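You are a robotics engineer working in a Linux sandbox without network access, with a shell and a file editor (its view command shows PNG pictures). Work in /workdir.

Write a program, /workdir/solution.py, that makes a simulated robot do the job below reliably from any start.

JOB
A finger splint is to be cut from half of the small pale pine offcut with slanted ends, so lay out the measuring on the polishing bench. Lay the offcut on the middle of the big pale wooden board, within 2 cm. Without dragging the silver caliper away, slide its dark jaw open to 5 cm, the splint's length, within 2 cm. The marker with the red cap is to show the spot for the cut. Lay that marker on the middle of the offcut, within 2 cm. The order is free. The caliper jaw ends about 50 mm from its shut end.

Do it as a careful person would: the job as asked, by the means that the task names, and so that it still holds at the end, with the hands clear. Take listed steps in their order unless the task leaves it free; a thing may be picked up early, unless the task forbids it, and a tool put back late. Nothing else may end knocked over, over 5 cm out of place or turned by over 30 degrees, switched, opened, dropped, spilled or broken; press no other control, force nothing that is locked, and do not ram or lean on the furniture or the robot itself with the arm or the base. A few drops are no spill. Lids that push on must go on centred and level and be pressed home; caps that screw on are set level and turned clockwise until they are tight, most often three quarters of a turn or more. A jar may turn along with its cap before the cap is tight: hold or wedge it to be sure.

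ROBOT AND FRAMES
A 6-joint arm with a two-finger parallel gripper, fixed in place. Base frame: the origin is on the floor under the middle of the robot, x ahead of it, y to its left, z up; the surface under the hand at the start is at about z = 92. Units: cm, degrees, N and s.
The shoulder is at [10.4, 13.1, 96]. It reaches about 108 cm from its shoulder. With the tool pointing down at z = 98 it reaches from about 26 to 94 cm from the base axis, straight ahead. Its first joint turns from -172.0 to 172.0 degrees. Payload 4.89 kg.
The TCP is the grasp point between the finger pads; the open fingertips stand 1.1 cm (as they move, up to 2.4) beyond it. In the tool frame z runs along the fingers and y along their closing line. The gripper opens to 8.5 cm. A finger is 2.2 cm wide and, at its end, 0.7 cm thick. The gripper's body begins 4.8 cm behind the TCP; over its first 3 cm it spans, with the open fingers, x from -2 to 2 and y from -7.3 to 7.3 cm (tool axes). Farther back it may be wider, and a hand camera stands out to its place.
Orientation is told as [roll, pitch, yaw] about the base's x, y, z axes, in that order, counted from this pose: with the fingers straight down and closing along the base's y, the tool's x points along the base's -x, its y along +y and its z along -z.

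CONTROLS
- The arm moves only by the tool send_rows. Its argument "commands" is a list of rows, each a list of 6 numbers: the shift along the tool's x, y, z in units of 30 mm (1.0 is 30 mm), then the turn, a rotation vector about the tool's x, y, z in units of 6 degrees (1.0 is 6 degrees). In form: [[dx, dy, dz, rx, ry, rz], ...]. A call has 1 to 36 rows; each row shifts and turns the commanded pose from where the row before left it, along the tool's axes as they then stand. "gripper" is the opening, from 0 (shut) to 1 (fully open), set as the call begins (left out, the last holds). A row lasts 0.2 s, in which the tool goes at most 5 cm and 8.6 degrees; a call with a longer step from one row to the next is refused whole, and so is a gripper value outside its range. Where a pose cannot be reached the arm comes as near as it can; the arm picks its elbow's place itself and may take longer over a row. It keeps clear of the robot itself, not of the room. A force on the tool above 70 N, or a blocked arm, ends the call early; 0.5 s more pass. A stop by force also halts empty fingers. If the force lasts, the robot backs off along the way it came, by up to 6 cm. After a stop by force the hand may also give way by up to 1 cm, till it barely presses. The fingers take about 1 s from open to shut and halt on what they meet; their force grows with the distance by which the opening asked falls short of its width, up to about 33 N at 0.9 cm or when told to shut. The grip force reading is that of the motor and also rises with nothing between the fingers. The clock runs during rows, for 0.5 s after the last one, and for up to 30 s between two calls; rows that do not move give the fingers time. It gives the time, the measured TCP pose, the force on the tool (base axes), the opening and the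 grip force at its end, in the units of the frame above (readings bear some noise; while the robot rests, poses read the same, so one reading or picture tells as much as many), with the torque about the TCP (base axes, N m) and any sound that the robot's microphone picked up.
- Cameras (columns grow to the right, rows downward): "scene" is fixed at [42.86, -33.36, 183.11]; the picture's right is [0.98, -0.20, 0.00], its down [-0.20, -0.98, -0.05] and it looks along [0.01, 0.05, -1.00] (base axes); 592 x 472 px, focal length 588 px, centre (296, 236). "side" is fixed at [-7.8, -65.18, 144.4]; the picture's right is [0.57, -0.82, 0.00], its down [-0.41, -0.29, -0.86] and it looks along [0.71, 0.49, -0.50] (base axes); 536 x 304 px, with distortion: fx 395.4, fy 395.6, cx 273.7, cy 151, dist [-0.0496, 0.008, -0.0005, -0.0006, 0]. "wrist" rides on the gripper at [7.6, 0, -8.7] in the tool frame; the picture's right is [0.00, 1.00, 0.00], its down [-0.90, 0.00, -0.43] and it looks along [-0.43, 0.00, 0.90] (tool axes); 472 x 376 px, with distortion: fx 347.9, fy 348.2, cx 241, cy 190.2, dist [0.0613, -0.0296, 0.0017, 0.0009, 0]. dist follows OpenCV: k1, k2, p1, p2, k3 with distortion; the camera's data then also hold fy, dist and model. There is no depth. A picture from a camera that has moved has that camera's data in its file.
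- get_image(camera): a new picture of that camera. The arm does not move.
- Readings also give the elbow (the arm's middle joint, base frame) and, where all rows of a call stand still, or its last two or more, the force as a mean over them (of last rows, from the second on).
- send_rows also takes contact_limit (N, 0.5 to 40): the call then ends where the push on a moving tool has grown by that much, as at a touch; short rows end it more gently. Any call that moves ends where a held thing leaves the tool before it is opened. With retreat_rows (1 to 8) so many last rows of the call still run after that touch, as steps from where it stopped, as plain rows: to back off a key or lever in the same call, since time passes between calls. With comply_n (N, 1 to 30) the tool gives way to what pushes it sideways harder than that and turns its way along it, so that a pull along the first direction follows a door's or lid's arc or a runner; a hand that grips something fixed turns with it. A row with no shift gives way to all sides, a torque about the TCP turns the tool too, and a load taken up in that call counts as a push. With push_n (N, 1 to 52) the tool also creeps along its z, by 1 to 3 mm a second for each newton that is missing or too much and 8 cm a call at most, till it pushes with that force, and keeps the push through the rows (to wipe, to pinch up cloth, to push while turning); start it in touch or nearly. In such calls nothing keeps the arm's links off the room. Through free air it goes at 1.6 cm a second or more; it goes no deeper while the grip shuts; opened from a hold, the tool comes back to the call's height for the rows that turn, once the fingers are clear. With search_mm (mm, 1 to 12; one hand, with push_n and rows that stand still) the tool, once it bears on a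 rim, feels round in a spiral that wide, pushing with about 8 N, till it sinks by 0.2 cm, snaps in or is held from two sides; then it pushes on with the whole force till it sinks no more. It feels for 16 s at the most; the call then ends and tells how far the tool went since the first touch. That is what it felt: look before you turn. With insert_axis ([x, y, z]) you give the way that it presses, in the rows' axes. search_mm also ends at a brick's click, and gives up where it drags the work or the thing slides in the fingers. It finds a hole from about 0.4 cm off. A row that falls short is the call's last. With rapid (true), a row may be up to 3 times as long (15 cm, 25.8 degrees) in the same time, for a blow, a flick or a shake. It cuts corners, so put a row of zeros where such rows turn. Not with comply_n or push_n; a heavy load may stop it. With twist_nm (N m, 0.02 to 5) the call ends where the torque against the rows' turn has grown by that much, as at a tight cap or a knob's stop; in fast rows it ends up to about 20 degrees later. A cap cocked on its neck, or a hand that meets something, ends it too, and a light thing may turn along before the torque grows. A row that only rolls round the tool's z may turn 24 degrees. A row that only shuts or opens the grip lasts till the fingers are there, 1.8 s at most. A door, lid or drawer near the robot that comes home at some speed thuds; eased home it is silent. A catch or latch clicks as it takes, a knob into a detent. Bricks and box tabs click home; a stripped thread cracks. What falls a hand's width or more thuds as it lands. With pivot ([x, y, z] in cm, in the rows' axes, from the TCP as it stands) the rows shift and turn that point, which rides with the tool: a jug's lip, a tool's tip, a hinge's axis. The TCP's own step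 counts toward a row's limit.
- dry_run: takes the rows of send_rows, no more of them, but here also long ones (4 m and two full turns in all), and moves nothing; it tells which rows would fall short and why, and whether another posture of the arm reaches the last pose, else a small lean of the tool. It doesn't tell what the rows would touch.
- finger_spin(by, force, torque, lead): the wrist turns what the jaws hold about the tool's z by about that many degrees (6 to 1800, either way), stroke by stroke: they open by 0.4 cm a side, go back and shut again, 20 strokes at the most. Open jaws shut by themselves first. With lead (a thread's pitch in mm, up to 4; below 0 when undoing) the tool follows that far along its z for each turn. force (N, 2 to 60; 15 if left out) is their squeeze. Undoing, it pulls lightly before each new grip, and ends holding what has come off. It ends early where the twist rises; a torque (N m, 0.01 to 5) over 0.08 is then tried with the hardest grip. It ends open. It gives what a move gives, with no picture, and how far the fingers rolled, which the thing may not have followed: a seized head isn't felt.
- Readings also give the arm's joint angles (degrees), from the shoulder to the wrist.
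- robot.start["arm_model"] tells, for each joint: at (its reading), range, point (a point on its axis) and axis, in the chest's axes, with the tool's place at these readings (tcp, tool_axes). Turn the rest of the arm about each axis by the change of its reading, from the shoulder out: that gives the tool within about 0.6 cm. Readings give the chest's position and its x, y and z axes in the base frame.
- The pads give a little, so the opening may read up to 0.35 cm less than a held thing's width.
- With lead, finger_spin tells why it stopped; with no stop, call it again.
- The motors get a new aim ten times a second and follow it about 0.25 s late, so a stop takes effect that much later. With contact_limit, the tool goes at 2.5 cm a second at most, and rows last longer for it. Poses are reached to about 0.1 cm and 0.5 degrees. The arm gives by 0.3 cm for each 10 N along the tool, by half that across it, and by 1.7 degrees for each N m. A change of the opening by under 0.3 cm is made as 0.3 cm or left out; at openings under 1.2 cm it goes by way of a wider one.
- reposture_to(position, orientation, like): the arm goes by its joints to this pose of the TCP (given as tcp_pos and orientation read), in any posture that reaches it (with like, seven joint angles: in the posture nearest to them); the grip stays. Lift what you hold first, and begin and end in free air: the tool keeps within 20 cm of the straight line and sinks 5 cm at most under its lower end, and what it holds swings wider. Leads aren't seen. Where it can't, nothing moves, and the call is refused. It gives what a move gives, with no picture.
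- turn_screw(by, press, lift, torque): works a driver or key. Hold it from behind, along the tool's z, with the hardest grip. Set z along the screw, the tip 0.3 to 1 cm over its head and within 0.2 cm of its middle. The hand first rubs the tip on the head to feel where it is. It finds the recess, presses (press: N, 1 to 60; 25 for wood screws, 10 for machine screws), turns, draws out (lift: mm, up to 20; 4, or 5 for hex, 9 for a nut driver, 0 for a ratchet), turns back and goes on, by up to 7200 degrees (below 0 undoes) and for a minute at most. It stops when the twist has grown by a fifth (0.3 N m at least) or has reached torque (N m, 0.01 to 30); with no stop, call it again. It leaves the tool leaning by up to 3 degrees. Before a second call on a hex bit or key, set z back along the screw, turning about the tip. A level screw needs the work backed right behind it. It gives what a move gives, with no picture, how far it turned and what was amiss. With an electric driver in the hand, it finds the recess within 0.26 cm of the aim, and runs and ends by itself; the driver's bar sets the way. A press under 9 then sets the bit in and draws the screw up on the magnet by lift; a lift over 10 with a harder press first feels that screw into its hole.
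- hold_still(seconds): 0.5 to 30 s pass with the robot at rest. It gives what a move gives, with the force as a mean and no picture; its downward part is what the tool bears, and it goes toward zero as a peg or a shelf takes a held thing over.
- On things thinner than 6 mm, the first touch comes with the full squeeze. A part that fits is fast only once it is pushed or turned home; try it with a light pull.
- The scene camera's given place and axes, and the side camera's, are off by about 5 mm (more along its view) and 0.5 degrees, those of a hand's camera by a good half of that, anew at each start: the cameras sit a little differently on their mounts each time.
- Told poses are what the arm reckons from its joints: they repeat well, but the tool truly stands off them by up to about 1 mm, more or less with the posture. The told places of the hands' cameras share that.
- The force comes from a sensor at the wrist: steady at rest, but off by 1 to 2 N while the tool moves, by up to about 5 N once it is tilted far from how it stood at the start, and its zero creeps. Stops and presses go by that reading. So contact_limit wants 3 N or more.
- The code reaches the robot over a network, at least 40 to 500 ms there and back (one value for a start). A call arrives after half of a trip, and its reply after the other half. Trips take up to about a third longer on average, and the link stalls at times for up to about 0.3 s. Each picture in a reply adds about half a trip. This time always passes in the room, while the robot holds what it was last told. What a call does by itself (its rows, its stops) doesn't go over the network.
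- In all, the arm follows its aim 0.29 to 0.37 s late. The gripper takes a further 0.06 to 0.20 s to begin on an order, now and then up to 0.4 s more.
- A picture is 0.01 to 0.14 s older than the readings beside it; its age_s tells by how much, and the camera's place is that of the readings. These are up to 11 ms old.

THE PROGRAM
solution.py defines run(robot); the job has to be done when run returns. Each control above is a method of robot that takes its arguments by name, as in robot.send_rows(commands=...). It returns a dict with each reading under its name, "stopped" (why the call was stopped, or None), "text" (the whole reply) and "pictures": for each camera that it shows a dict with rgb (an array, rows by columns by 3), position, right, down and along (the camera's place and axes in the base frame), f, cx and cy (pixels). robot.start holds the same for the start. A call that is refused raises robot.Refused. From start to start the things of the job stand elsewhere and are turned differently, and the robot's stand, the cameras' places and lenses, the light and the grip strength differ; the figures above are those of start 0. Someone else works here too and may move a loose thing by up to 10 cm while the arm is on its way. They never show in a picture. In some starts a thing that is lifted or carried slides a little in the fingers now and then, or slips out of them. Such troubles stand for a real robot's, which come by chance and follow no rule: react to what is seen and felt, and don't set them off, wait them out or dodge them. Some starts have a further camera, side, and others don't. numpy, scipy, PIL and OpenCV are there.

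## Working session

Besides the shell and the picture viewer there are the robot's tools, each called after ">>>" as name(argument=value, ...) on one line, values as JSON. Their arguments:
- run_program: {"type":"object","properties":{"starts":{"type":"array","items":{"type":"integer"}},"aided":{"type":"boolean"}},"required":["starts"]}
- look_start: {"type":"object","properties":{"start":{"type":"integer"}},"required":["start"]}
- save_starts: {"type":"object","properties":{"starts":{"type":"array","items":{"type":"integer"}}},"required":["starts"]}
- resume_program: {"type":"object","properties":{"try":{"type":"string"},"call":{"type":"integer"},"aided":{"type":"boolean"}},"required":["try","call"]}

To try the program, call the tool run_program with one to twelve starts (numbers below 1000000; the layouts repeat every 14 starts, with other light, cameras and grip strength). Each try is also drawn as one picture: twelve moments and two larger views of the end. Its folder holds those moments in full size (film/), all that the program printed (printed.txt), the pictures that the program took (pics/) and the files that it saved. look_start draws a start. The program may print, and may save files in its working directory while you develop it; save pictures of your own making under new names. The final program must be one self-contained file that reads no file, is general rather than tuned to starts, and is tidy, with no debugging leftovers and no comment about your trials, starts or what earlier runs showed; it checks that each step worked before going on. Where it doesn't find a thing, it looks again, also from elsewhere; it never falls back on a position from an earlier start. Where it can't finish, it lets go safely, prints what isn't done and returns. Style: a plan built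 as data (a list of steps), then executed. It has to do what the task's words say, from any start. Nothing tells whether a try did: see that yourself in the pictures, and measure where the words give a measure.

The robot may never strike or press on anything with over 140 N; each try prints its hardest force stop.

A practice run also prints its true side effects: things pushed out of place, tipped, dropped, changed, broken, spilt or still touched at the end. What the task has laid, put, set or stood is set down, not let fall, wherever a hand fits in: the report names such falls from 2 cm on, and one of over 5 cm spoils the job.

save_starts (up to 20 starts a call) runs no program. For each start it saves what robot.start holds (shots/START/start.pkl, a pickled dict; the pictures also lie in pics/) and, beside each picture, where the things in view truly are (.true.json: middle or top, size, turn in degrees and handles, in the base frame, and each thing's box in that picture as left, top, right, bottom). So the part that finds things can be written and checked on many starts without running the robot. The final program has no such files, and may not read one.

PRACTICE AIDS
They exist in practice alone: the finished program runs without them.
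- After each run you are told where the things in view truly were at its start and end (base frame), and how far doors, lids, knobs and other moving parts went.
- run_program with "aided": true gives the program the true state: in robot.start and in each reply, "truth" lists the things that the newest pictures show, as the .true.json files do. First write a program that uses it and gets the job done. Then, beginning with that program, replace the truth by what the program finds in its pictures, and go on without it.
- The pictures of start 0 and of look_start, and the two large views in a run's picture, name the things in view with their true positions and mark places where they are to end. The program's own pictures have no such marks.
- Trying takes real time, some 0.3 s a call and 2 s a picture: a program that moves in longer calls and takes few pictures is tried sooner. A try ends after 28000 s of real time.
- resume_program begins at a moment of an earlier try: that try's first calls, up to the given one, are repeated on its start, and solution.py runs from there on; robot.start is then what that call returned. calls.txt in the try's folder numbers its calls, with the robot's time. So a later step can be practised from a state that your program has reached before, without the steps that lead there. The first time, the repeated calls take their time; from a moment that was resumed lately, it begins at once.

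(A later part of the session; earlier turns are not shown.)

```bash
cd /workdir/dev && cat build.sh && cat p_head.py && cat p_vision.py
```

```text
#!/bin/bash
cd /workdir/dev
cat p_head.py p_vision.py p_motion.py > ../solution.py
[ "$1" = dev ] && cat p_dev.py >> ../solution.py
python3 -c "import ast;ast.parse(open('/workdir/solution.py').read())"; wc -l ../solution.py
"""Lay out the measuring for a finger splint on the polishing bench.

The pine offcut goes on the middle of the board, the red-capped marker across
the middle of the offcut, and the caliper's jaw is slid open to 5 cm.

Things are found by fitting their outlines to the pictures: roughly with the
scene camera, then closely with the wrist camera. Lengths are in cm, angles in
degrees, forces in N; heights are counted from the bench top.
"""
from dataclasses import dataclass, replace
from itertools import product

import cv2
import numpy as np
from scipy.spatial.transform import Rotation

BENCH_Z = 92.0
BASE_AXIS = np.array([6.0, 0.0])
REACH = (28.0, 85.0)
TOOL_DOWN = np.diag([-1.0, 1.0, -1.0])
FULL_OPENING = 8.5

CLEAR_HEIGHT = 13.0
LAST_LOOK_HEIGHT = 10.0
SURVEY_AZIMUTHS = (-40.0, -15.0, -65.0)
SURVEY_RADIUS = 36.0
SURVEY_HEIGHT = 28.0

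SPLINT_LENGTH = 5.0
JAW_TRAVEL = 13.0
JAW_TOLERANCE = 0.6
LAY_TOLERANCE = 1.1
ATTEMPTS = 6
ROUNDS = 3

# What each carried thing may lie on, from the bottom up.
SUPPORTS = {"offcut": ("board",), "marker": ("board", "offcut")}
# ---------------------------------------------------------------- geometry

def heading(yaw):
    return np.array([np.cos(np.radians(yaw)), np.sin(np.radians(yaw))])


def wrap(angle, period=360.0):
    return (angle + period / 2) % period - period / 2


def ramp(value, low, high):
    return np.clip((value - low) / (high - low), 0.0, 1.0)


def box(x0, x1, y0, y1):
    return [(x0, y0), (x1, y0), (x1, y1), (x0, y1)]


def fingertip(opening):
    """How far the fingertips stand beyond the TCP at this opening."""
    return np.sqrt(5.715 ** 2 - (opening / 2 - 0.49) ** 2) - 3.25


@dataclass(frozen=True)
class Sighting:
    """Where a thing lies. `base` is the height of its underside."""
    shape: "Shape"
    x: float
    y: float
    yaw: float
    base: float = 0.0
    score: float = 0.0
    in_view: float = 0.0
    opening: float = 0.0

    @property
    def xy(self):
        return np.array([self.x, self.y])

    @property
    def top(self):
        return self.base + self.shape.height

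    def to_base(self, points):
        along, across = heading(self.yaw), heading(self.yaw + 90)
        return self.xy + np.asarray(points, float) @ np.array([along, across])

    def covers(self, x, y, margin=0.0):
        """Whether these places lie within the thing's bounding rectangle."""
        c, s = heading(self.yaw)
        dx, dy = x - self.x, y - self.y
        return ((np.abs(dx * c + dy * s) < self.shape.length / 2 + margin)
                & (np.abs(dy * c - dx * s) < self.shape.width / 2 + margin))


# ------------------------------------------------------------------ shapes

class Shape:
    """A thing's look, as groups of probes in its own frame (x along its length).

    Outline probes ask for a sharp edge of the right direction, or for a warmer
    colour inside than outside; colour probes ask for a colour. The search
    starts where the colour `seed` shows, which lies `seed_x` from the middle.
    """

    def __init__(self, length, width, height, seed, seed_x=0.0):
        self.length, self.width, self.height = length, width, height
        self.seed, self.seed_x = seed, seed_x
        self.groups = []

    def outline(self, corners, low, top, weight, sides, cue="edge"):
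        """Edges of an upright prism; its corners run anticlockwise."""
        corners = np.array(corners, float)
        probes = []
        for side in sides:
            a, b = corners[side], corners[(side + 1) % len(corners)]
            count = max(3, int(np.linalg.norm(b - a) / 0.45))
            normal = np.degrees(np.arctan2(a[0] - b[0], b[1] - a[1]))
            probes += [(*(a + (b - a) * t), top, low, normal)
                       for t in (np.arange(count) + 0.7) / (count + 0.4)]
        self.groups.append((cue, np.array(probes, np.float32), weight))
        return self

    def colour(self, name, xs, ys, z, weight):
        probes = [(x, y, z) for x in xs for y in ys]
        self.groups.append((name, np.array(probes, np.float32), weight))
        return self


def board_shape():
    shape = Shape(20.0, 10.0, 1.8, "wood")
    for side in range(4):
        shape.outline(box(-10, 10, -5, 5), 0.0, 1.8, 1.0, sides=(side,))
    return (shape
            .colour("wood", np.linspace(-9, 9, 8), (-4, -1.5, 1.5, 4), 1.8, 2.0)
            .colour("bare", np.linspace(-9, 9, 8), (-6.2, 6.2), 0.9, 0.7)
            .colour("bare", (-11.2, 11.2), (-4, -1.5, 1.5, 4), 0.9, 0.7))


def offcut_shape(face):
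    """The offcut with one face up (1) or the other (-1); +x is its point."""
    corners = [(-5.0, -1.8), (5.0, -1.8), (2.2, 1.8), (-5.0, 1.2)]
    corners = [(x, y * face) for x, y in corners][::face]
    shape = Shape(10.0, 3.6, 1.9, "wood")
    for side in range(4):
        shape.outline(corners, 0.0, 1.9, 1.0, sides=(side,))
        shape.outline(corners, 0.0, 1.9, 0.7, sides=(side,), cue="warmer")
    return shape.colour("wood", (-4.3, -3, -1.5, 1.5, 2.4), (-0.8, 0, 0.8), 1.9, 1.8)


def marker_shape():
    """The marker; +x is its cap."""
    return (Shape(13.8, 1.3, 1.4, "red", seed_x=4.4)
            .outline(box(2.0, 6.4, -0.65, 0.65), 0.7, 0.7, 1.0, sides=(0, 2))
            .outline(box(2.0, 6.9, -0.4, 0.4), 1.2, 1.2, 0.4, sides=(3,))
            .outline(box(-6.5, 2.0, -0.58, 0.58), 0.66, 0.66, 0.8, sides=(0,))
            .outline(box(-6.5, 2.0, -0.58, 0.58), 0.66, 0.66, 0.8, sides=(2,))
            .outline(box(-6.9, 6.9, -0.3, 0.3), 0.6, 1.0, 0.5, sides=(1, 3))
            .colour("red", np.linspace(2.4, 6.5, 6), (-0.35, 0.35), 0.9, 2.0)
            .colour("not red", np.linspace(2.4, 6.5, 5), (-1.3, 1.3), 0.7, 1.0)
            .colour("not red", (1.3, 7.6), (-0.3, 0.3), 0.9, 0.6)
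            .colour("white", np.linspace(-6.3, 1.5, 9), (0,), 1.0, 1.2))


def slider_shape():
    """The caliper's dark slider with its blade and some beam; it opens to +x."""
    return (Shape(6.0, 3.0, 1.7, "dark", seed_x=2.8)
            .outline(box(-2.8, 2.8, -1.48, 1.48), 0.3, 1.4, 1.4, sides=(0, 2))
            .outline(box(-2.95, 2.95, -0.8, 0.8), 0.4, 1.5, 1.0, sides=(1, 3))
            .outline(box(3.4, 9.5, -0.78, 0.78), 0.3, 0.4, 1.8, sides=(0, 2))
            .outline(box(-3.25, -2.08, 1.9, 4.25), 0.3, 0.4, 1.0, sides=(1, 2, 3))
            .colour("dark", (-2.7, -1, 1, 2.7), (-1.25, 0, 1.25), 1.6, 1.0)
            .colour("grey", (-2, 0, 2, 4.5, 7), (-0.5, 0.5), 1.0, 1.0))


def fixed_jaw_shape():
    """The caliper's fixed jaw, in the frame of the slider when that is shut."""
    return (Shape(1.2, 5.0, 0.4, "grey")
            .outline(box(-4.47, -3.3, -0.7, 4.2), 0.3, 0.4, 2.0, sides=(3,))
            .outline(box(-4.47, -3.3, -0.78, 4.25), 0.3, 0.4, 0.7, sides=(0, 2))
            .outline(box(-4.47, -3.3, 1.6, 4.2), 0.3, 0.4, 1.0, sides=(1,)))


@dataclass(frozen=True)
class Kind:
    """How a thing is looked at and held."""
    shapes: tuple
    sure_score: float
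    hand_turn: float            # the hand's yaw less the thing's
    view_height: float
    grip_width: float = 0.0
    grip_heights: tuple = ()    # best and highest TCP over the thing's underside
    grip_places: tuple = ()     # along the thing, best first


KINDS = {
    "board": Kind((board_shape(),), 0.62, 90.0, 16.0),
    "offcut": Kind((offcut_shape(1), offcut_shape(-1)), 0.66, 0.0, 14.0,
                   3.4, (2.8, 3.5), (0.0, -3.2, 1.2)),
    "marker": Kind((marker_shape(),), 0.66, 180.0, 14.0,
                   1.25, (2.6, 2.85), (0.0, 3.2, -3.0, 5.0, -5.0)),
    "caliper": Kind((slider_shape(),), 0.62, 180.0, 16.0, 3.0, (2.9, 3.4), (0.0, 1.7)),
}
FIXED_JAW = fixed_jaw_shape()


# ------------------------------------------------------------------ vision

def project(picture, points):
    """Pixel places of base-frame points, and whether the picture holds them."""
    axes = np.array([picture[key] for key in ("right", "down", "along")])
    local = (points - np.asarray(picture["position"])) @ axes.T
    depth = np.maximum(local[..., 2], 0.1)
    x, y = local[..., 0] / depth, local[..., 1] / depth
    k1, k2, p1, p2, k3 = picture.get("dist", np.zeros(5))
    r2 = np.minimum(x * x + y * y, 1.5)
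    gain = 1 + r2 * (k1 + r2 * (k2 + r2 * k3))
    u = x * gain + 2 * p1 * x * y + p2 * (r2 + 2 * x * x)
    v = y * gain + 2 * p2 * x * y + p1 * (r2 + 2 * y * y)
    u = u * picture["f"] + picture["cx"] - 0.5
    v = v * picture.get("fy", picture["f"]) + picture["cy"] - 0.5
    rows, columns = picture["rgb"].shape[:2]
    inside = (u > 1) & (u < columns - 2) & (v > 1) & (v < rows - 2)
    return u.astype(np.float32), v.astype(np.float32), inside


def hand_mask(picture, tcp, axes, opening):
    """The pixels of a wrist picture that the fingers take up."""
    mask = np.zeros(picture["rgb"].shape[:2], np.uint8)
    tip, half = fingertip(opening), opening / 2
    parts = [((-1.25, 1.25), (half - 0.1, half + 0.9), (tip - 4.2, tip + 0.1)),
             ((-1.1, 1.1), (half, half + 1.5), (tip - 4.2, tip - 1.2)),
             ((-1.5, 1.5), (half + 0.3, half + 4.2), (tip - 7.0, tip - 4.0))]
    for side in (-1, 1):
        for xs, ys, zs in parts:
            corners = np.array([(x, side * y, z) for x in xs for y in ys for z in zs])
            u, v, _ = project(picture, tcp + corners @ axes.T)
            hull = cv2.convexHull(np.stack([u, v], axis=1).astype(np.int32))
            cv2.fillConvexPoly(mask, hull, 1)
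    return mask


class TopView:
    """A picture redrawn as seen from above, with its edge and colour maps."""

    LEVEL = 1.5
    DIRECTIONS = 18
    UNSEEN = 0.4

    def __init__(self, picture, centre, half, step, hidden=None):
        self.step = step
        self.origin = np.asarray(centre, float) - half
        self.eye = np.asarray(picture["position"]) - [0, 0, BENCH_Z]
        ticks = np.arange(int(2 * half / step)) * step
        self.x, self.y = np.meshgrid(self.origin[0] + ticks, self.origin[1] + ticks)
        grid = np.dstack([self.x, self.y, np.full_like(self.x, BENCH_Z + self.LEVEL)])
        u, v, seen = project(picture, grid)
        if hidden is not None:
            seen &= cv2.remap(hidden, u, v, cv2.INTER_NEAREST) == 0
        seen[[0, -1], :] = seen[:, [0, -1]] = False
        self.seen = cv2.erode(seen.astype(np.uint8), np.ones((3, 3))) > 0
        rgb = cv2.GaussianBlur(picture["rgb"].astype(np.float32), (0, 0), 0.6)
        self.rgb = cv2.remap(rgb, u, v, cv2.INTER_LINEAR, borderMode=cv2.BORDER_REPLICATE)
        self.maps = self._colour_maps()
        self.sharp, self.wide = self._edge_maps()

    def _square(self, size):
        side = 2 * int(round(size / self.step / 2)) + 1
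        return np.ones((side, side), np.uint8)

    def _colour_maps(self):
        red, green, blue = np.moveaxis(np.log(self.rgb + 8), 2, 0)
        redness, yellowness = red - green, green - blue
        plain = (self.seen & (np.hypot(redness, yellowness) < 0.16)
                 & (green > np.log(50)) & (green < np.log(215)))
        if plain.sum() > 500:
            redness = redness - np.median(redness[plain])
            yellowness = yellowness - np.median(yellowness[plain])
        burnt = ramp(self.rgb[..., :2].min(axis=2), 225, 240) * ramp(yellowness, -0.06, -0.02)
        wood = ramp(yellowness, 0.05, 0.11) * ramp(redness - yellowness, 0.14, 0.04)
        wood = np.maximum(wood * ramp(redness, -0.16, -0.08), burnt)
        red_cap = ramp(redness - np.abs(yellowness), 0.15, 0.4)
        white = cv2.morphologyEx(blue, cv2.MORPH_TOPHAT, self._square(2.2))
        dark = cv2.morphologyEx(green, cv2.MORPH_BLACKHAT, self._square(4.6))
        grey = ramp(np.maximum(redness, yellowness), 0.12, 0.04)
        return {"wood": wood, "bare": 1 - wood, "red": red_cap, "not red": 1 - red_cap,
                "white": ramp(white, 0.04, 0.2) * grey, "grey": grey,
                "dark": ramp(dark, 0.05, 0.35) * grey,
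                "warmth": cv2.GaussianBlur(red - blue, (0, 0), 0.12 / self.step)}

    def _edge_maps(self):
        """Edge strength by direction; soft shadow borders do not count."""
        logs = np.log(self.rgb + 20)
        channels = np.dstack([logs.mean(axis=2), logs[..., 0] - logs[..., 1],
                              logs[..., 1] - logs[..., 2]])
        tensors = []
        for blur in (0.8, 3.0):
            smooth = cv2.GaussianBlur(channels, (0, 0), blur)
            gx = cv2.Sobel(smooth, cv2.CV_32F, 1, 0, scale=0.4)
            gy = cv2.Sobel(smooth, cv2.CV_32F, 0, 1, scale=0.4)
            tensors.append([(a * b).sum(axis=2) for a, b in ((gx, gx), (gx, gy), (gy, gy))])

        def slope(tensor, angle):
            c, s = heading(angle).astype(np.float32)
            xx, xy, yy = tensor
            return np.sqrt(np.maximum(c * c * xx + 2 * c * s * xy + s * s * yy, 0))

        sharp, wide = [], []
        for angle in np.arange(self.DIRECTIONS) * 180 / self.DIRECTIONS:
            rise = (slope(tensors[0], angle) - slope(tensors[1], angle)
                    - slope(tensors[0], angle + 90))
            rise = np.maximum(rise, 0) * self.seen
            peak = cv2.dilate(rise, np.ones((3, 3), np.uint8))
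            sharp.append(rise / (peak + 0.035))
            wide.append(cv2.dilate(sharp[-1], self._square(0.55)))
        return np.array(sharp), np.array(wide)

    def _cells(self, x, y, z):
        """Flat indices of the cells in which these points show."""
        scale = (self.eye[2] - self.LEVEL) / (self.eye[2] - z)
        size = len(self.seen)
        column = (self.eye[0] + (x - self.eye[0]) * scale - self.origin[0]) / self.step
        row = (self.eye[1] + (y - self.eye[1]) * scale - self.origin[1]) / self.step
        return (np.clip(row + 0.5, 0, size - 1).astype(np.int32) * size
                + np.clip(column + 0.5, 0, size - 1).astype(np.int32))

    def _probe_outline(self, cue, x, y, normal, heights, rough):
        """What shows along an outline: its foot where it faces the camera, else its top."""
        nx, ny = np.cos(normal), np.sin(normal)
        z = np.where((self.eye[0] - x) * nx + (self.eye[1] - y) * ny > 0, *heights)
        cells = self._cells(x, y, z)
        if cue == "edge":
            layer = np.rint(normal / np.pi * self.DIRECTIONS).astype(int) % self.DIRECTIONS
            return cells, (self.wide if rough else self.sharp).ravel()[layer * self.seen.size + cells]
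        inside, outside = (self.maps["warmth"].ravel()[self._cells(x + nx * away, y + ny * away, z)]
                           for away in (-0.55, 0.55))
        return cells, ramp(inside - outside, 0.02, 0.09)

    def rate(self, shape, poses, rough=False):
        """Score (0 to 1) and share in view of poses given as x, y, yaw, zoom, base.

        The score is a geometric mean, so every group of probes has to be met.
        """
        x, y, yaw, zoom, base = (poses[:, [i]].astype(np.float32) for i in range(5))
        c, s = zoom * np.cos(np.radians(yaw)), zoom * np.sin(np.radians(yaw))
        log_score = in_view = total = 0.0
        for name, probes, weight in shape.groups:
            probes = probes[1::3] if rough and len(probes) > 8 else probes
            px, py, pz = probes.T[:3]
            px, py = x + c * px - s * py, y + s * px + c * py
            if name in self.maps:
                cells = self._cells(px, py, base + pz)
                values = self.maps[name].ravel()[cells]
            else:
                cells, values = self._probe_outline(name, px, py, np.radians(probes[:, 4] + yaw),
                                                    (base + probes[:, 3], base + pz), rough)
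            seen = self.seen.ravel()[cells]
            met = np.where(seen, values, self.UNSEEN).mean(axis=1)
            log_score = log_score + weight * np.log(0.05 + 0.95 * met)
            in_view = in_view + weight * seen.mean(axis=1)
            total += weight
        return np.exp(log_score / total), in_view / total

    def _climb(self, shape, pose, base_at, shift, turn, nearer=0.0):
        """The best pose on a small grid; the zoom takes up the camera's error in range."""
        ticks = np.arange(-2, 3)
        offsets = np.array(list(product(ticks, ticks, ticks, (-1, 0, 1) if nearer else (0,))))
        poses = pose[:4] + offsets * [shift, shift, turn, nearer / self.eye[2]]
        poses = np.column_stack([poses, base_at(poses)])
        score, in_view = self.rate(shape, poses)
        best = np.argmax(score - 1e-5 * np.abs(offsets).sum(axis=1))
        return score[best], in_view[best], poses[best]

    def refine(self, shape, pose, base_at):
        for grid in ((0.16, 1.6, 0.4), (0.09, 0.9, 0.25), (0.05, 0.4, 0.12)):
            score, in_view, pose = self._climb(shape, pose, base_at, *grid)
        return Sighting(shape, pose[0], pose[1], wrap(pose[2]), pose[4], score, in_view)

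    def _rough_fits(self, shape, base_at, allowed, yaws):
        """Up to 30 promising poses that differ from one another."""
        stride = max(1, int(round(0.42 / self.step)))
        seeds = cv2.dilate(self.maps[shape.seed].astype(np.float32), self._square(0.8))
        seeds = ((seeds > 0.5) & self.seen)[::stride, ::stride]
        seed_x, seed_y = self.x[::stride, ::stride][seeds], self.y[::stride, ::stride][seeds]
        ranked = []
        for yaw in yaws:
            dx, dy = heading(yaw) * shape.seed_x
            poses = np.column_stack(np.broadcast_arrays(seed_x - dx, seed_y - dy, yaw, 1.0))
            poses = poses[allowed(poses[:, 0], poses[:, 1])]
            if len(poses):
                score = self.rate(shape, np.column_stack([poses, base_at(poses)]), rough=True)[0]
                ranked += [(score[i], *poses[i]) for i in np.argsort(-score)[:30]]
        ranked = np.array(sorted(ranked, reverse=True)).reshape(-1, 5)[:, 1:]
        fits = []
        while len(ranked) and len(fits) < 30:
            fits.append(ranked[0])
            apart = np.abs(ranked - ranked[0])
            ranked = ranked[(apart[:, :2].max(axis=1) > 0.6) | (np.abs(wrap(apart[:, 2])) > 7)]
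        return fits

    def find(self, shapes, base_at, allowed, yaws=np.arange(0, 360, 5.0)):
        """The best fit of any of the shapes with its middle where allowed."""
        fits = [(self._climb(shape, pose, base_at, 0.2, 2.0), shape) for shape in shapes
                for pose in self._rough_fits(shape, base_at, allowed, yaws)]
        fits.sort(key=lambda fit: -fit[0][0])
        fits = [self.refine(shape, climbed[2], base_at) for climbed, shape in fits[:6]]
        return max(fits, key=lambda fit: fit.score, default=None)

    def jaw_opening(self, slider):
        """The slider's sighting with the caliper's opening; None if not seen."""
        openings = np.arange(-0.3, JAW_TRAVEL + 0.3, 0.04)
        poses = np.array([(*slider.to_base((-gap, 0)), slider.yaw, 1.0, slider.base)
                          for gap in openings])
        score, in_view = self.rate(FIXED_JAW, poses)
        best = np.argmax(score * (in_view > 0.8))
        if in_view[best] <= 0.8 or score[best] < 0.25:
            return None
        return replace(slider, opening=openings[best])
```

```bash
cd /workdir/dev && cat p_motion.py && cat p_dev.py && ls /workdir /workdir/dev
```

```text
# --------------------------------------------------------------------- arm

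class Trouble(Exception):
    """Something did not go as meant; the step may be tried again."""


def tool_axes(orientation):
    return Rotation.from_euler("xyz", orientation, degrees=True).as_matrix() @ TOOL_DOWN


def within_reach(x, y):
    radius = np.hypot(x - BASE_AXIS[0], y - BASE_AXIS[1])
    return (radius > REACH[0]) & (radius < REACH[1]) & (x > REACH[0])


class Arm:
    """Straight moves of the hand, with the fingers pointing down."""

    def __init__(self, robot):
        self.robot, self.state = robot, robot.start

    @property
    def xy(self):
        return np.array(self.state["tcp_pos"][:2])

    @property
    def height(self):
        return self.state["tcp_pos"][2] - BENCH_Z

    @property
    def opening(self):
        return self.state["width"]

    @property
    def yaw(self):
        """The hand's yaw, counted on past half a turn as far as the wrist is wound."""
        joints = self.state["joint angles"]
        wound = joints[0] - joints[-1]
        return wound + wrap(self.state["orientation"][2] - wound)

    @staticmethod
    def easy_yaw(xy, yaw):
        """This yaw, or the opposite one where the wrist would come near its limit."""
        dx, dy = xy - BASE_AXIS
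        neutral = np.degrees(np.arctan2(dy, dx)) - 15
        turn = wrap(yaw - neutral)
        return neutral + (turn if abs(turn) < 140 else wrap(turn, 180))

    def move(self, xy=None, height=None, yaw=None, opening=None, step=3.5, **limits):
        """Go there in rows of `step` cm; tells whether the move was stopped early."""
        start = np.array([*self.state["tcp_pos"], *self.state["orientation"][:2], self.yaw])
        goal = np.array([*(self.xy if xy is None else xy),
                         BENCH_Z + (self.height if height is None else height),
                         0.0, 0.0, self.yaw if yaw is None else yaw])
        count = max(np.linalg.norm((goal - start)[:3]) / step, np.abs(goal - start)[3:].max() / 8)
        poses = np.linspace(start, goal, min(int(count) + 1, 35) + 1)
        rows = []
        for here, there in zip(poses, [*poses[1:], goal]):
            axes = tool_axes(here[3:])
            turn = Rotation.from_matrix(axes.T @ tool_axes(there[3:])).as_rotvec(degrees=True)
            rows.append(np.concatenate([axes.T @ (there - here)[:3] / 3, turn / 6]).tolist())
        if opening is not None:
            limits["gripper"] = min(opening / FULL_OPENING, 1.0)
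        self.state = self.robot.send_rows(commands=rows, **limits)
        return bool(self.state["stopped"])

    def set_opening(self, opening):
        self.state = self.robot.send_rows(commands=[[0.0] * 6],
                                          gripper=min(opening / FULL_OPENING, 1.0))

    def travel(self, xy, height, yaw):
        """Bring the empty hand there over everything on the bench, and open it."""
        if self.height < CLEAR_HEIGHT - 0.5:
            self.move(height=CLEAR_HEIGHT)
        stopped = self.move(xy, height, yaw, opening=FULL_OPENING)
        if stopped or np.linalg.norm(self.xy - xy) > 1.0:
            raise Trouble("the hand did not get to where it was sent")

    def elbow_is_up(self):
        return self.state["elbow"][2] > self.state["chest position"][2] + 15

    def unfold(self):
        """Take up the elbow-up posture, from which the bench can be reached."""
        if not self.elbow_is_up():
            self.state = self.robot.reposture_to(
                position=list(self.state["tcp_pos"]), orientation=[0.0, 0.0, 0.0],
                like=[-45.0, 5.0, 0.0, 90.0, 90.0, 90.0, -45.0])


# ----------------------------------------------------------------- looking

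class Eyes:
    """Finds the things and keeps the latest sighting of each."""

    def __init__(self, robot, arm):
        self.robot, self.arm, self.known = robot, arm, {}
        view = self.scene_view(robot.start["pictures"]["scene"])
        for name in KINDS:
            thing = self.sight(view, name, within_reach)
            if thing and thing.score >= KINDS[name].sure_score:
                self.known[name] = thing

    def scene_view(self, picture=None):
        picture = picture or self.robot.get_image(camera="scene")["pictures"]["scene"]
        eye, along = np.asarray(picture["position"]), np.asarray(picture["along"])
        return TopView(picture, (eye + along * (BENCH_Z - eye[2]) / along[2])[:2], 48, 0.16)

    def wrist_view(self, half=21.0, step=0.08, ahead=0.0):
        picture = self.robot.get_image(camera="wrist")["pictures"]["wrist"]
        state = self.arm.state
        hidden = hand_mask(picture, np.array(state["tcp_pos"]),
                           tool_axes(state["orientation"]), state["width"])
        return TopView(picture, self.arm.xy + heading(self.arm.yaw) * ahead, half, step, hidden)

    def level_under(self, name, x, y):
        """The height of what a thing with its middle here would lie on."""
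        level = np.zeros(np.shape(x))
        for support in SUPPORTS.get(name, ()):
            if support in self.known:
                under = self.known[support]
                level = np.where(under.covers(x, y), under.top, level)
        return level

    def sight(self, view, name, allowed):
        return view.find(KINDS[name].shapes,
                         lambda poses: self.level_under(name, poses[:, 0], poses[:, 1]), allowed)

    def glance(self, name, radius):
        """The thing near the hand in a new wrist picture; None if it is not there."""
        view = self.wrist_view()
        x0, y0 = self.arm.xy
        thing = self.sight(view, name, lambda x, y: np.hypot(x - x0, y - y0) < radius)
        if thing is None or thing.score < KINDS[name].sure_score - 0.3 * (1 - thing.in_view):
            return None
        return view.jaw_opening(thing) if name == "caliper" else thing

    def hand_yaw(self, name, thing):
        yaw = thing.yaw + KINDS[name].hand_turn
        if name == "board":
            yaw = self.arm.yaw + wrap(yaw - self.arm.yaw, 180)
        return self.arm.easy_yaw(thing.xy, yaw)

    def look_closely(self, name, guess, extra_height):
        """Hover over a guess and follow the thing till it lies under the hand."""
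        for _ in range(4):
            self.arm.travel(guess.xy, guess.base + KINDS[name].view_height + extra_height,
                            self.hand_yaw(name, guess))
            thing = self.glance(name, 13.0)
            if thing is None or not within_reach(thing.x, thing.y):
                return None
            if (np.linalg.norm(thing.xy - guess.xy) < 2.0 and thing.in_view > 0.85
                    and abs(wrap(thing.yaw - guess.yaw, 180)) < 15):
                return thing
            guess = thing
        return None

    def guesses(self, name):
        """Where the thing may be: as last seen, then as seen from other places."""
        if name in self.known:
            yield self.known[name]
        for azimuth in SURVEY_AZIMUTHS:
            self.arm.travel(BASE_AXIS + heading(azimuth) * SURVEY_RADIUS, SURVEY_HEIGHT, azimuth)
            views = self.scene_view(), self.wrist_view(36.0, 0.12, ahead=16.0)
            fits = filter(None, (self.sight(view, name, within_reach) for view in views))
            for fit in sorted(fits, key=lambda fit: -fit.score):
                if fit.score >= KINDS[name].sure_score:
                    yield fit

    def locate(self, name):
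        """Find the thing afresh; the hand ends hovering over it."""
        for guess in self.guesses(name):
            for extra_height in (0.0, 7.0):
                thing = self.look_closely(name, guess, extra_height)
                if thing:
                    self.known[name] = thing
                    return thing
        self.known.pop(name, None)
        raise Trouble(f"the {name} is not to be seen")

    def in_hand(self, name, expected):
        """Where the held thing is now, which may have slid; None if it does not show."""
        return self.wrist_view().find(
            [expected.shape], lambda poses: np.full(len(poses), expected.base),
            lambda x, y: np.hypot(x - expected.x, y - expected.y) < 4.5,
            expected.yaw + np.arange(-15, 16, 5.0))


# ---------------------------------------------------------------- handling

class Worker:
    """Takes hold of things, carries them and sets them down."""

    def __init__(self, robot):
        self.arm = Arm(robot)
        self.eyes = Eyes(robot, self.arm)
        self.holding = None
        self.taken_from = {}

    def take_hold(self, name):
        """Grip the thing that was just located; returns its last sighting."""
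        arm, kind, thing = self.arm, KINDS[name], self.eyes.known[name]
        yaw = self.eyes.hand_yaw(name, thing)
        arm.move(thing.xy, thing.base + LAST_LOOK_HEIGHT, yaw)
        again = self.eyes.glance(name, 3.0)
        if again is None or np.linalg.norm(again.xy - thing.xy) > 0.8:
            raise Trouble(f"the {name} is no longer where it was")
        height = thing.base + kind.grip_height
        arm.move(thing.xy, height + 3.5, yaw, opening=kind.grip_width + 1.8)
        arm.set_opening(kind.grip_width + 1.8)
        if arm.move(thing.xy, height, yaw, step=0.4, contact_limit=4.0):
            if arm.height > height + 0.5:
                raise Trouble(f"a finger met something beside the {name}")
            arm.move(height=arm.height + 0.2)
        self.holding = name
        arm.set_opening(0.0)
        self.check_grip()
        return thing

    def check_grip(self):
        name = self.holding
        if abs(self.arm.opening - KINDS[name].grip_width) > 0.45:
            raise Trouble(f"the {name} is not between the fingers")

    def shift(self, *goal, **options):
        """Move with the held thing, and make sure that it came along."""
        stopped = self.arm.move(*goal, **options)
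        if stopped:
            self.arm.set_opening(0.0)
        self.check_grip()
        return stopped

    def carry(self, name, xy, yaw, level):
        """Lay the thing that was just located with its middle at xy, on that level."""
        arm = self.arm
        thing = self.take_hold(name)
        self.taken_from.setdefault(name, thing)
        hang = arm.height - thing.base
        tops = [self.eyes.known[under].top for under in SUPPORTS[name] if under in self.eyes.known]
        carry_level = max(level, thing.base, *tops) + 0.8
        offset = np.zeros(2)
        hand_yaw = arm.easy_yaw(xy, arm.yaw + wrap(yaw - thing.yaw, 180))
        facing = thing.yaw - arm.yaw
        try:
            self.shift(height=carry_level + hang, step=1.0)
            if self.shift(xy, carry_level + hang, hand_yaw, step=1.5):
                raise Trouble(f"the {name} was stopped on its way")
            expected = replace(thing, x=arm.xy[0], y=arm.xy[1], yaw=arm.yaw + facing, base=carry_level)
            held = self.eyes.in_hand(name, expected)
            if held and held.score > 0.55:
                offset = held.xy - arm.xy
            if np.linalg.norm(offset) > 0.7:
                self.shift(xy - offset, carry_level + hang, hand_yaw, step=1.0)
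            self.set_down(level + hang)
        finally:
            self.eyes.known[name] = replace(thing, x=arm.xy[0], y=arm.xy[1], yaw=arm.yaw + facing,
                                            base=float(self.eyes.level_under(name, *arm.xy)))

    def set_down(self, height):
        """Lower the held thing till it bears on something, then let go."""
        if not self.shift(height=height - 0.5, step=0.15, contact_limit=3.0):
            raise Trouble(f"nothing was felt under the {self.holding}")
        self.release()

    def release(self):
        self.arm.set_opening(self.arm.opening + 1.6)
        self.holding = None
        self.arm.move(height=CLEAR_HEIGHT + 2.0)

    def let_go(self):
        """Put down whatever the hand still holds and get clear of the bench."""
        if self.holding in SUPPORTS and self.arm.opening > 0.5:
            self.arm.move(height=fingertip(0.0), step=0.2, contact_limit=3.0)
        if self.holding and self.arm.opening > 0.5:
            self.release()
        self.holding = None
        if self.arm.height < CLEAR_HEIGHT:
            self.arm.move(height=CLEAR_HEIGHT)


# -------------------------------------------------------------------- plan

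@dataclass(frozen=True)
class Lay:
    """Lay a thing on the middle of another, as it lies or across that one."""
    thing: str
    on: str
    across: bool = False

    def __str__(self):
        return f"lay the {self.thing} on the middle of the {self.on}"

    def is_done(self, worker):
        target = worker.eyes.locate(self.on)
        thing = worker.eyes.locate(self.thing)
        return np.linalg.norm(thing.xy - target.xy) < LAY_TOLERANCE

    def attempt(self, worker):
        known = worker.eyes.known
        target, thing = known[self.on], known[self.thing]
        for other, home in worker.taken_from.items():
            if self.thing in SUPPORTS[other] and known.get(other, home).base > 0:
                worker.eyes.locate(other)
                worker.carry(other, home.xy, home.yaw, home.base)
                return
        worker.carry(self.thing, target.xy, target.yaw + 90 if self.across else thing.yaw, target.top)


@dataclass(frozen=True)
class SlideJaw:
    """Slide the caliper's jaw to an opening, pressing its frame onto the bench."""
    opening: float

    def __str__(self):
        return f"slide the caliper's jaw open to {self.opening:g} cm"

    def is_done(self, worker):
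        return abs(worker.eyes.locate("caliper").opening - self.opening) < JAW_TOLERANCE

    def attempt(self, worker):
        slider = worker.take_hold("caliper")
        goal = heading(slider.yaw) * (self.opening - slider.opening + 0.15)
        worker.shift(worker.arm.xy + goal, step=0.25, push_n=8.0)
        worker.eyes.known["caliper"] = replace(slider, x=slider.x + goal[0], y=slider.y + goal[1])
        worker.release()


PLAN = [
    Lay("offcut", on="board"),
    Lay("marker", on="offcut", across=True),
    SlideJaw(SPLINT_LENGTH),
]


def carry_out(step, worker):
    """Work at a step till a look shows it done. Returns (done, whether it was so at once)."""
    for attempt in range(ATTEMPTS + 1):
        try:
            if step.is_done(worker):
                return True, attempt == 0
            if attempt < ATTEMPTS:
                step.attempt(worker)
        except Trouble as trouble:
            print(f"{step}: {trouble}")
            worker.let_go()
    return False, False


def run(robot):
    worker = Worker(robot)
    undone = PLAN
    try:
        worker.arm.unfold()
        for _ in range(ROUNDS):
            outcomes = [carry_out(step, worker) for step in PLAN]
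            undone = [step for step, (done, _) in zip(PLAN, outcomes) if not done]
            if all(at_once for _, at_once in outcomes):
                break
        worker.let_go()
    except robot.Refused as refusal:
        print(f"The robot refused a move: {refusal}")
    for step in undone:
        print(f"Not done: {step}.")
    if not undone:
        print("The measuring is laid out.")


# ===== DEV ONLY =====
import pickle as _pk
_run=run
_print=print
def _log(*a):
    with open('log.txt','a') as f: _print(*a,file=f)
_NM={'bare maple board':'board','split pine offcut':'offcut','marker':'marker','caliper jaw':'caliper'}
class _R:
    def __init__(s,r):
        s.r=r; s.start=r.start; s.Refused=r.Refused; s.state=r.start; s.n=0; s.T={}; s.note(r.start,True)
    def note(s,rep,quiet=False):
        for t in rep.get('truth') or []:
            n=_NM.get(t['name'])
            if n=='marker':
                if 'marker' not in s.T:
                    if abs(abs(t['yaw'])-177)>3: continue
                elif abs(t['yaw']+167)<1.5 or np.linalg.norm(np.array(t['centre'][:2])-s.T['marker']['centre'][:2])>16.5 or t['centre'][0]-s.T.get('board',{'centre':[99]})['centre'][0]>8: continue
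            if n:
                if n in s.T and np.linalg.norm(np.array(t['centre'])-s.T[n]['centre'])>.25: _log('      TRUE',n,s.T[n]['centre'],'->',t['centre'],t.get('yaw'),t.get('tilt'),t.get('now'))
                s.T[n]=t
    def __getattr__(s,k):
        f=getattr(s.r,k)
        def g(**kw):
            rep=f(**kw)
            if k=='get_image':
                s.n+=1; s.note(rep)
                _pk.dump(dict(pictures=rep['pictures'],truth=rep.get('truth'),T=dict(s.T),state={a:b for a,b in s.state.items() if a not in('pictures','truth')}),open(f'v{s.n:03d}_{kw["camera"]}.pkl','wb'))
            else:
                s.state=rep
                _log(f'   t{rep["time_s"]:.1f}',k[:4],len(kw.get('commands',[])),{a:round(b,2) for a,b in kw.items() if isinstance(b,float)},rep['tcp_pos'],rep['orientation'][2],'F',rep['ft_force'],'w',rep['width'],rep['stopped'] or '')
            return rep
        return g
def run(robot):
    R=_R(robot)
    def wrapm(m):
        f=getattr(Eyes,m)
        def g(self,*a,**k):
            t=f(self,*a,**k); name=[x for x in a if isinstance(x,str)][0]
            T=R.T.get(name); e=''
            if t and T: e='err %.2f %.2f'%tuple(t.xy-T['centre'][:2])
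            _log(f'  v{R.n:03d} {m} {name}',t and f'({t.x:.2f},{t.y:.2f}) yaw {t.yaw:.1f} b{t.base:.1f} s{t.score:.2f} v{t.in_view:.2f}',e)
            return t
        setattr(Eyes,m,g)
    if not hasattr(Eyes,'_w'):
        Eyes._w=1
        wrapm('sight'); wrapm('in_hand')
        fj=TopView.jaw_opening
        def gj(self,sl):
            t=fj(self,sl); _log('  jaw',t and round(t.opening,2),R.T.get('caliper',{}).get('now')); return t
        TopView.jaw_opening=gj
    global print
    def print(*a): _print(*a); _log('PRINT',*a)
    _run(R)
/workdir:
dev
pics
runs
shots
solution.py
start0
summ.py

/workdir/dev:
build.sh
data.py
e1.py
e2.py
e3.py
geo.py
lib.py
mont.py
p_dev.py
p_head.py
p_motion.py
p_vision.py
p_vision_old.py
t_all.py
t_cal.py
t_prof.py
t_scene.py
t_wrist.py
```

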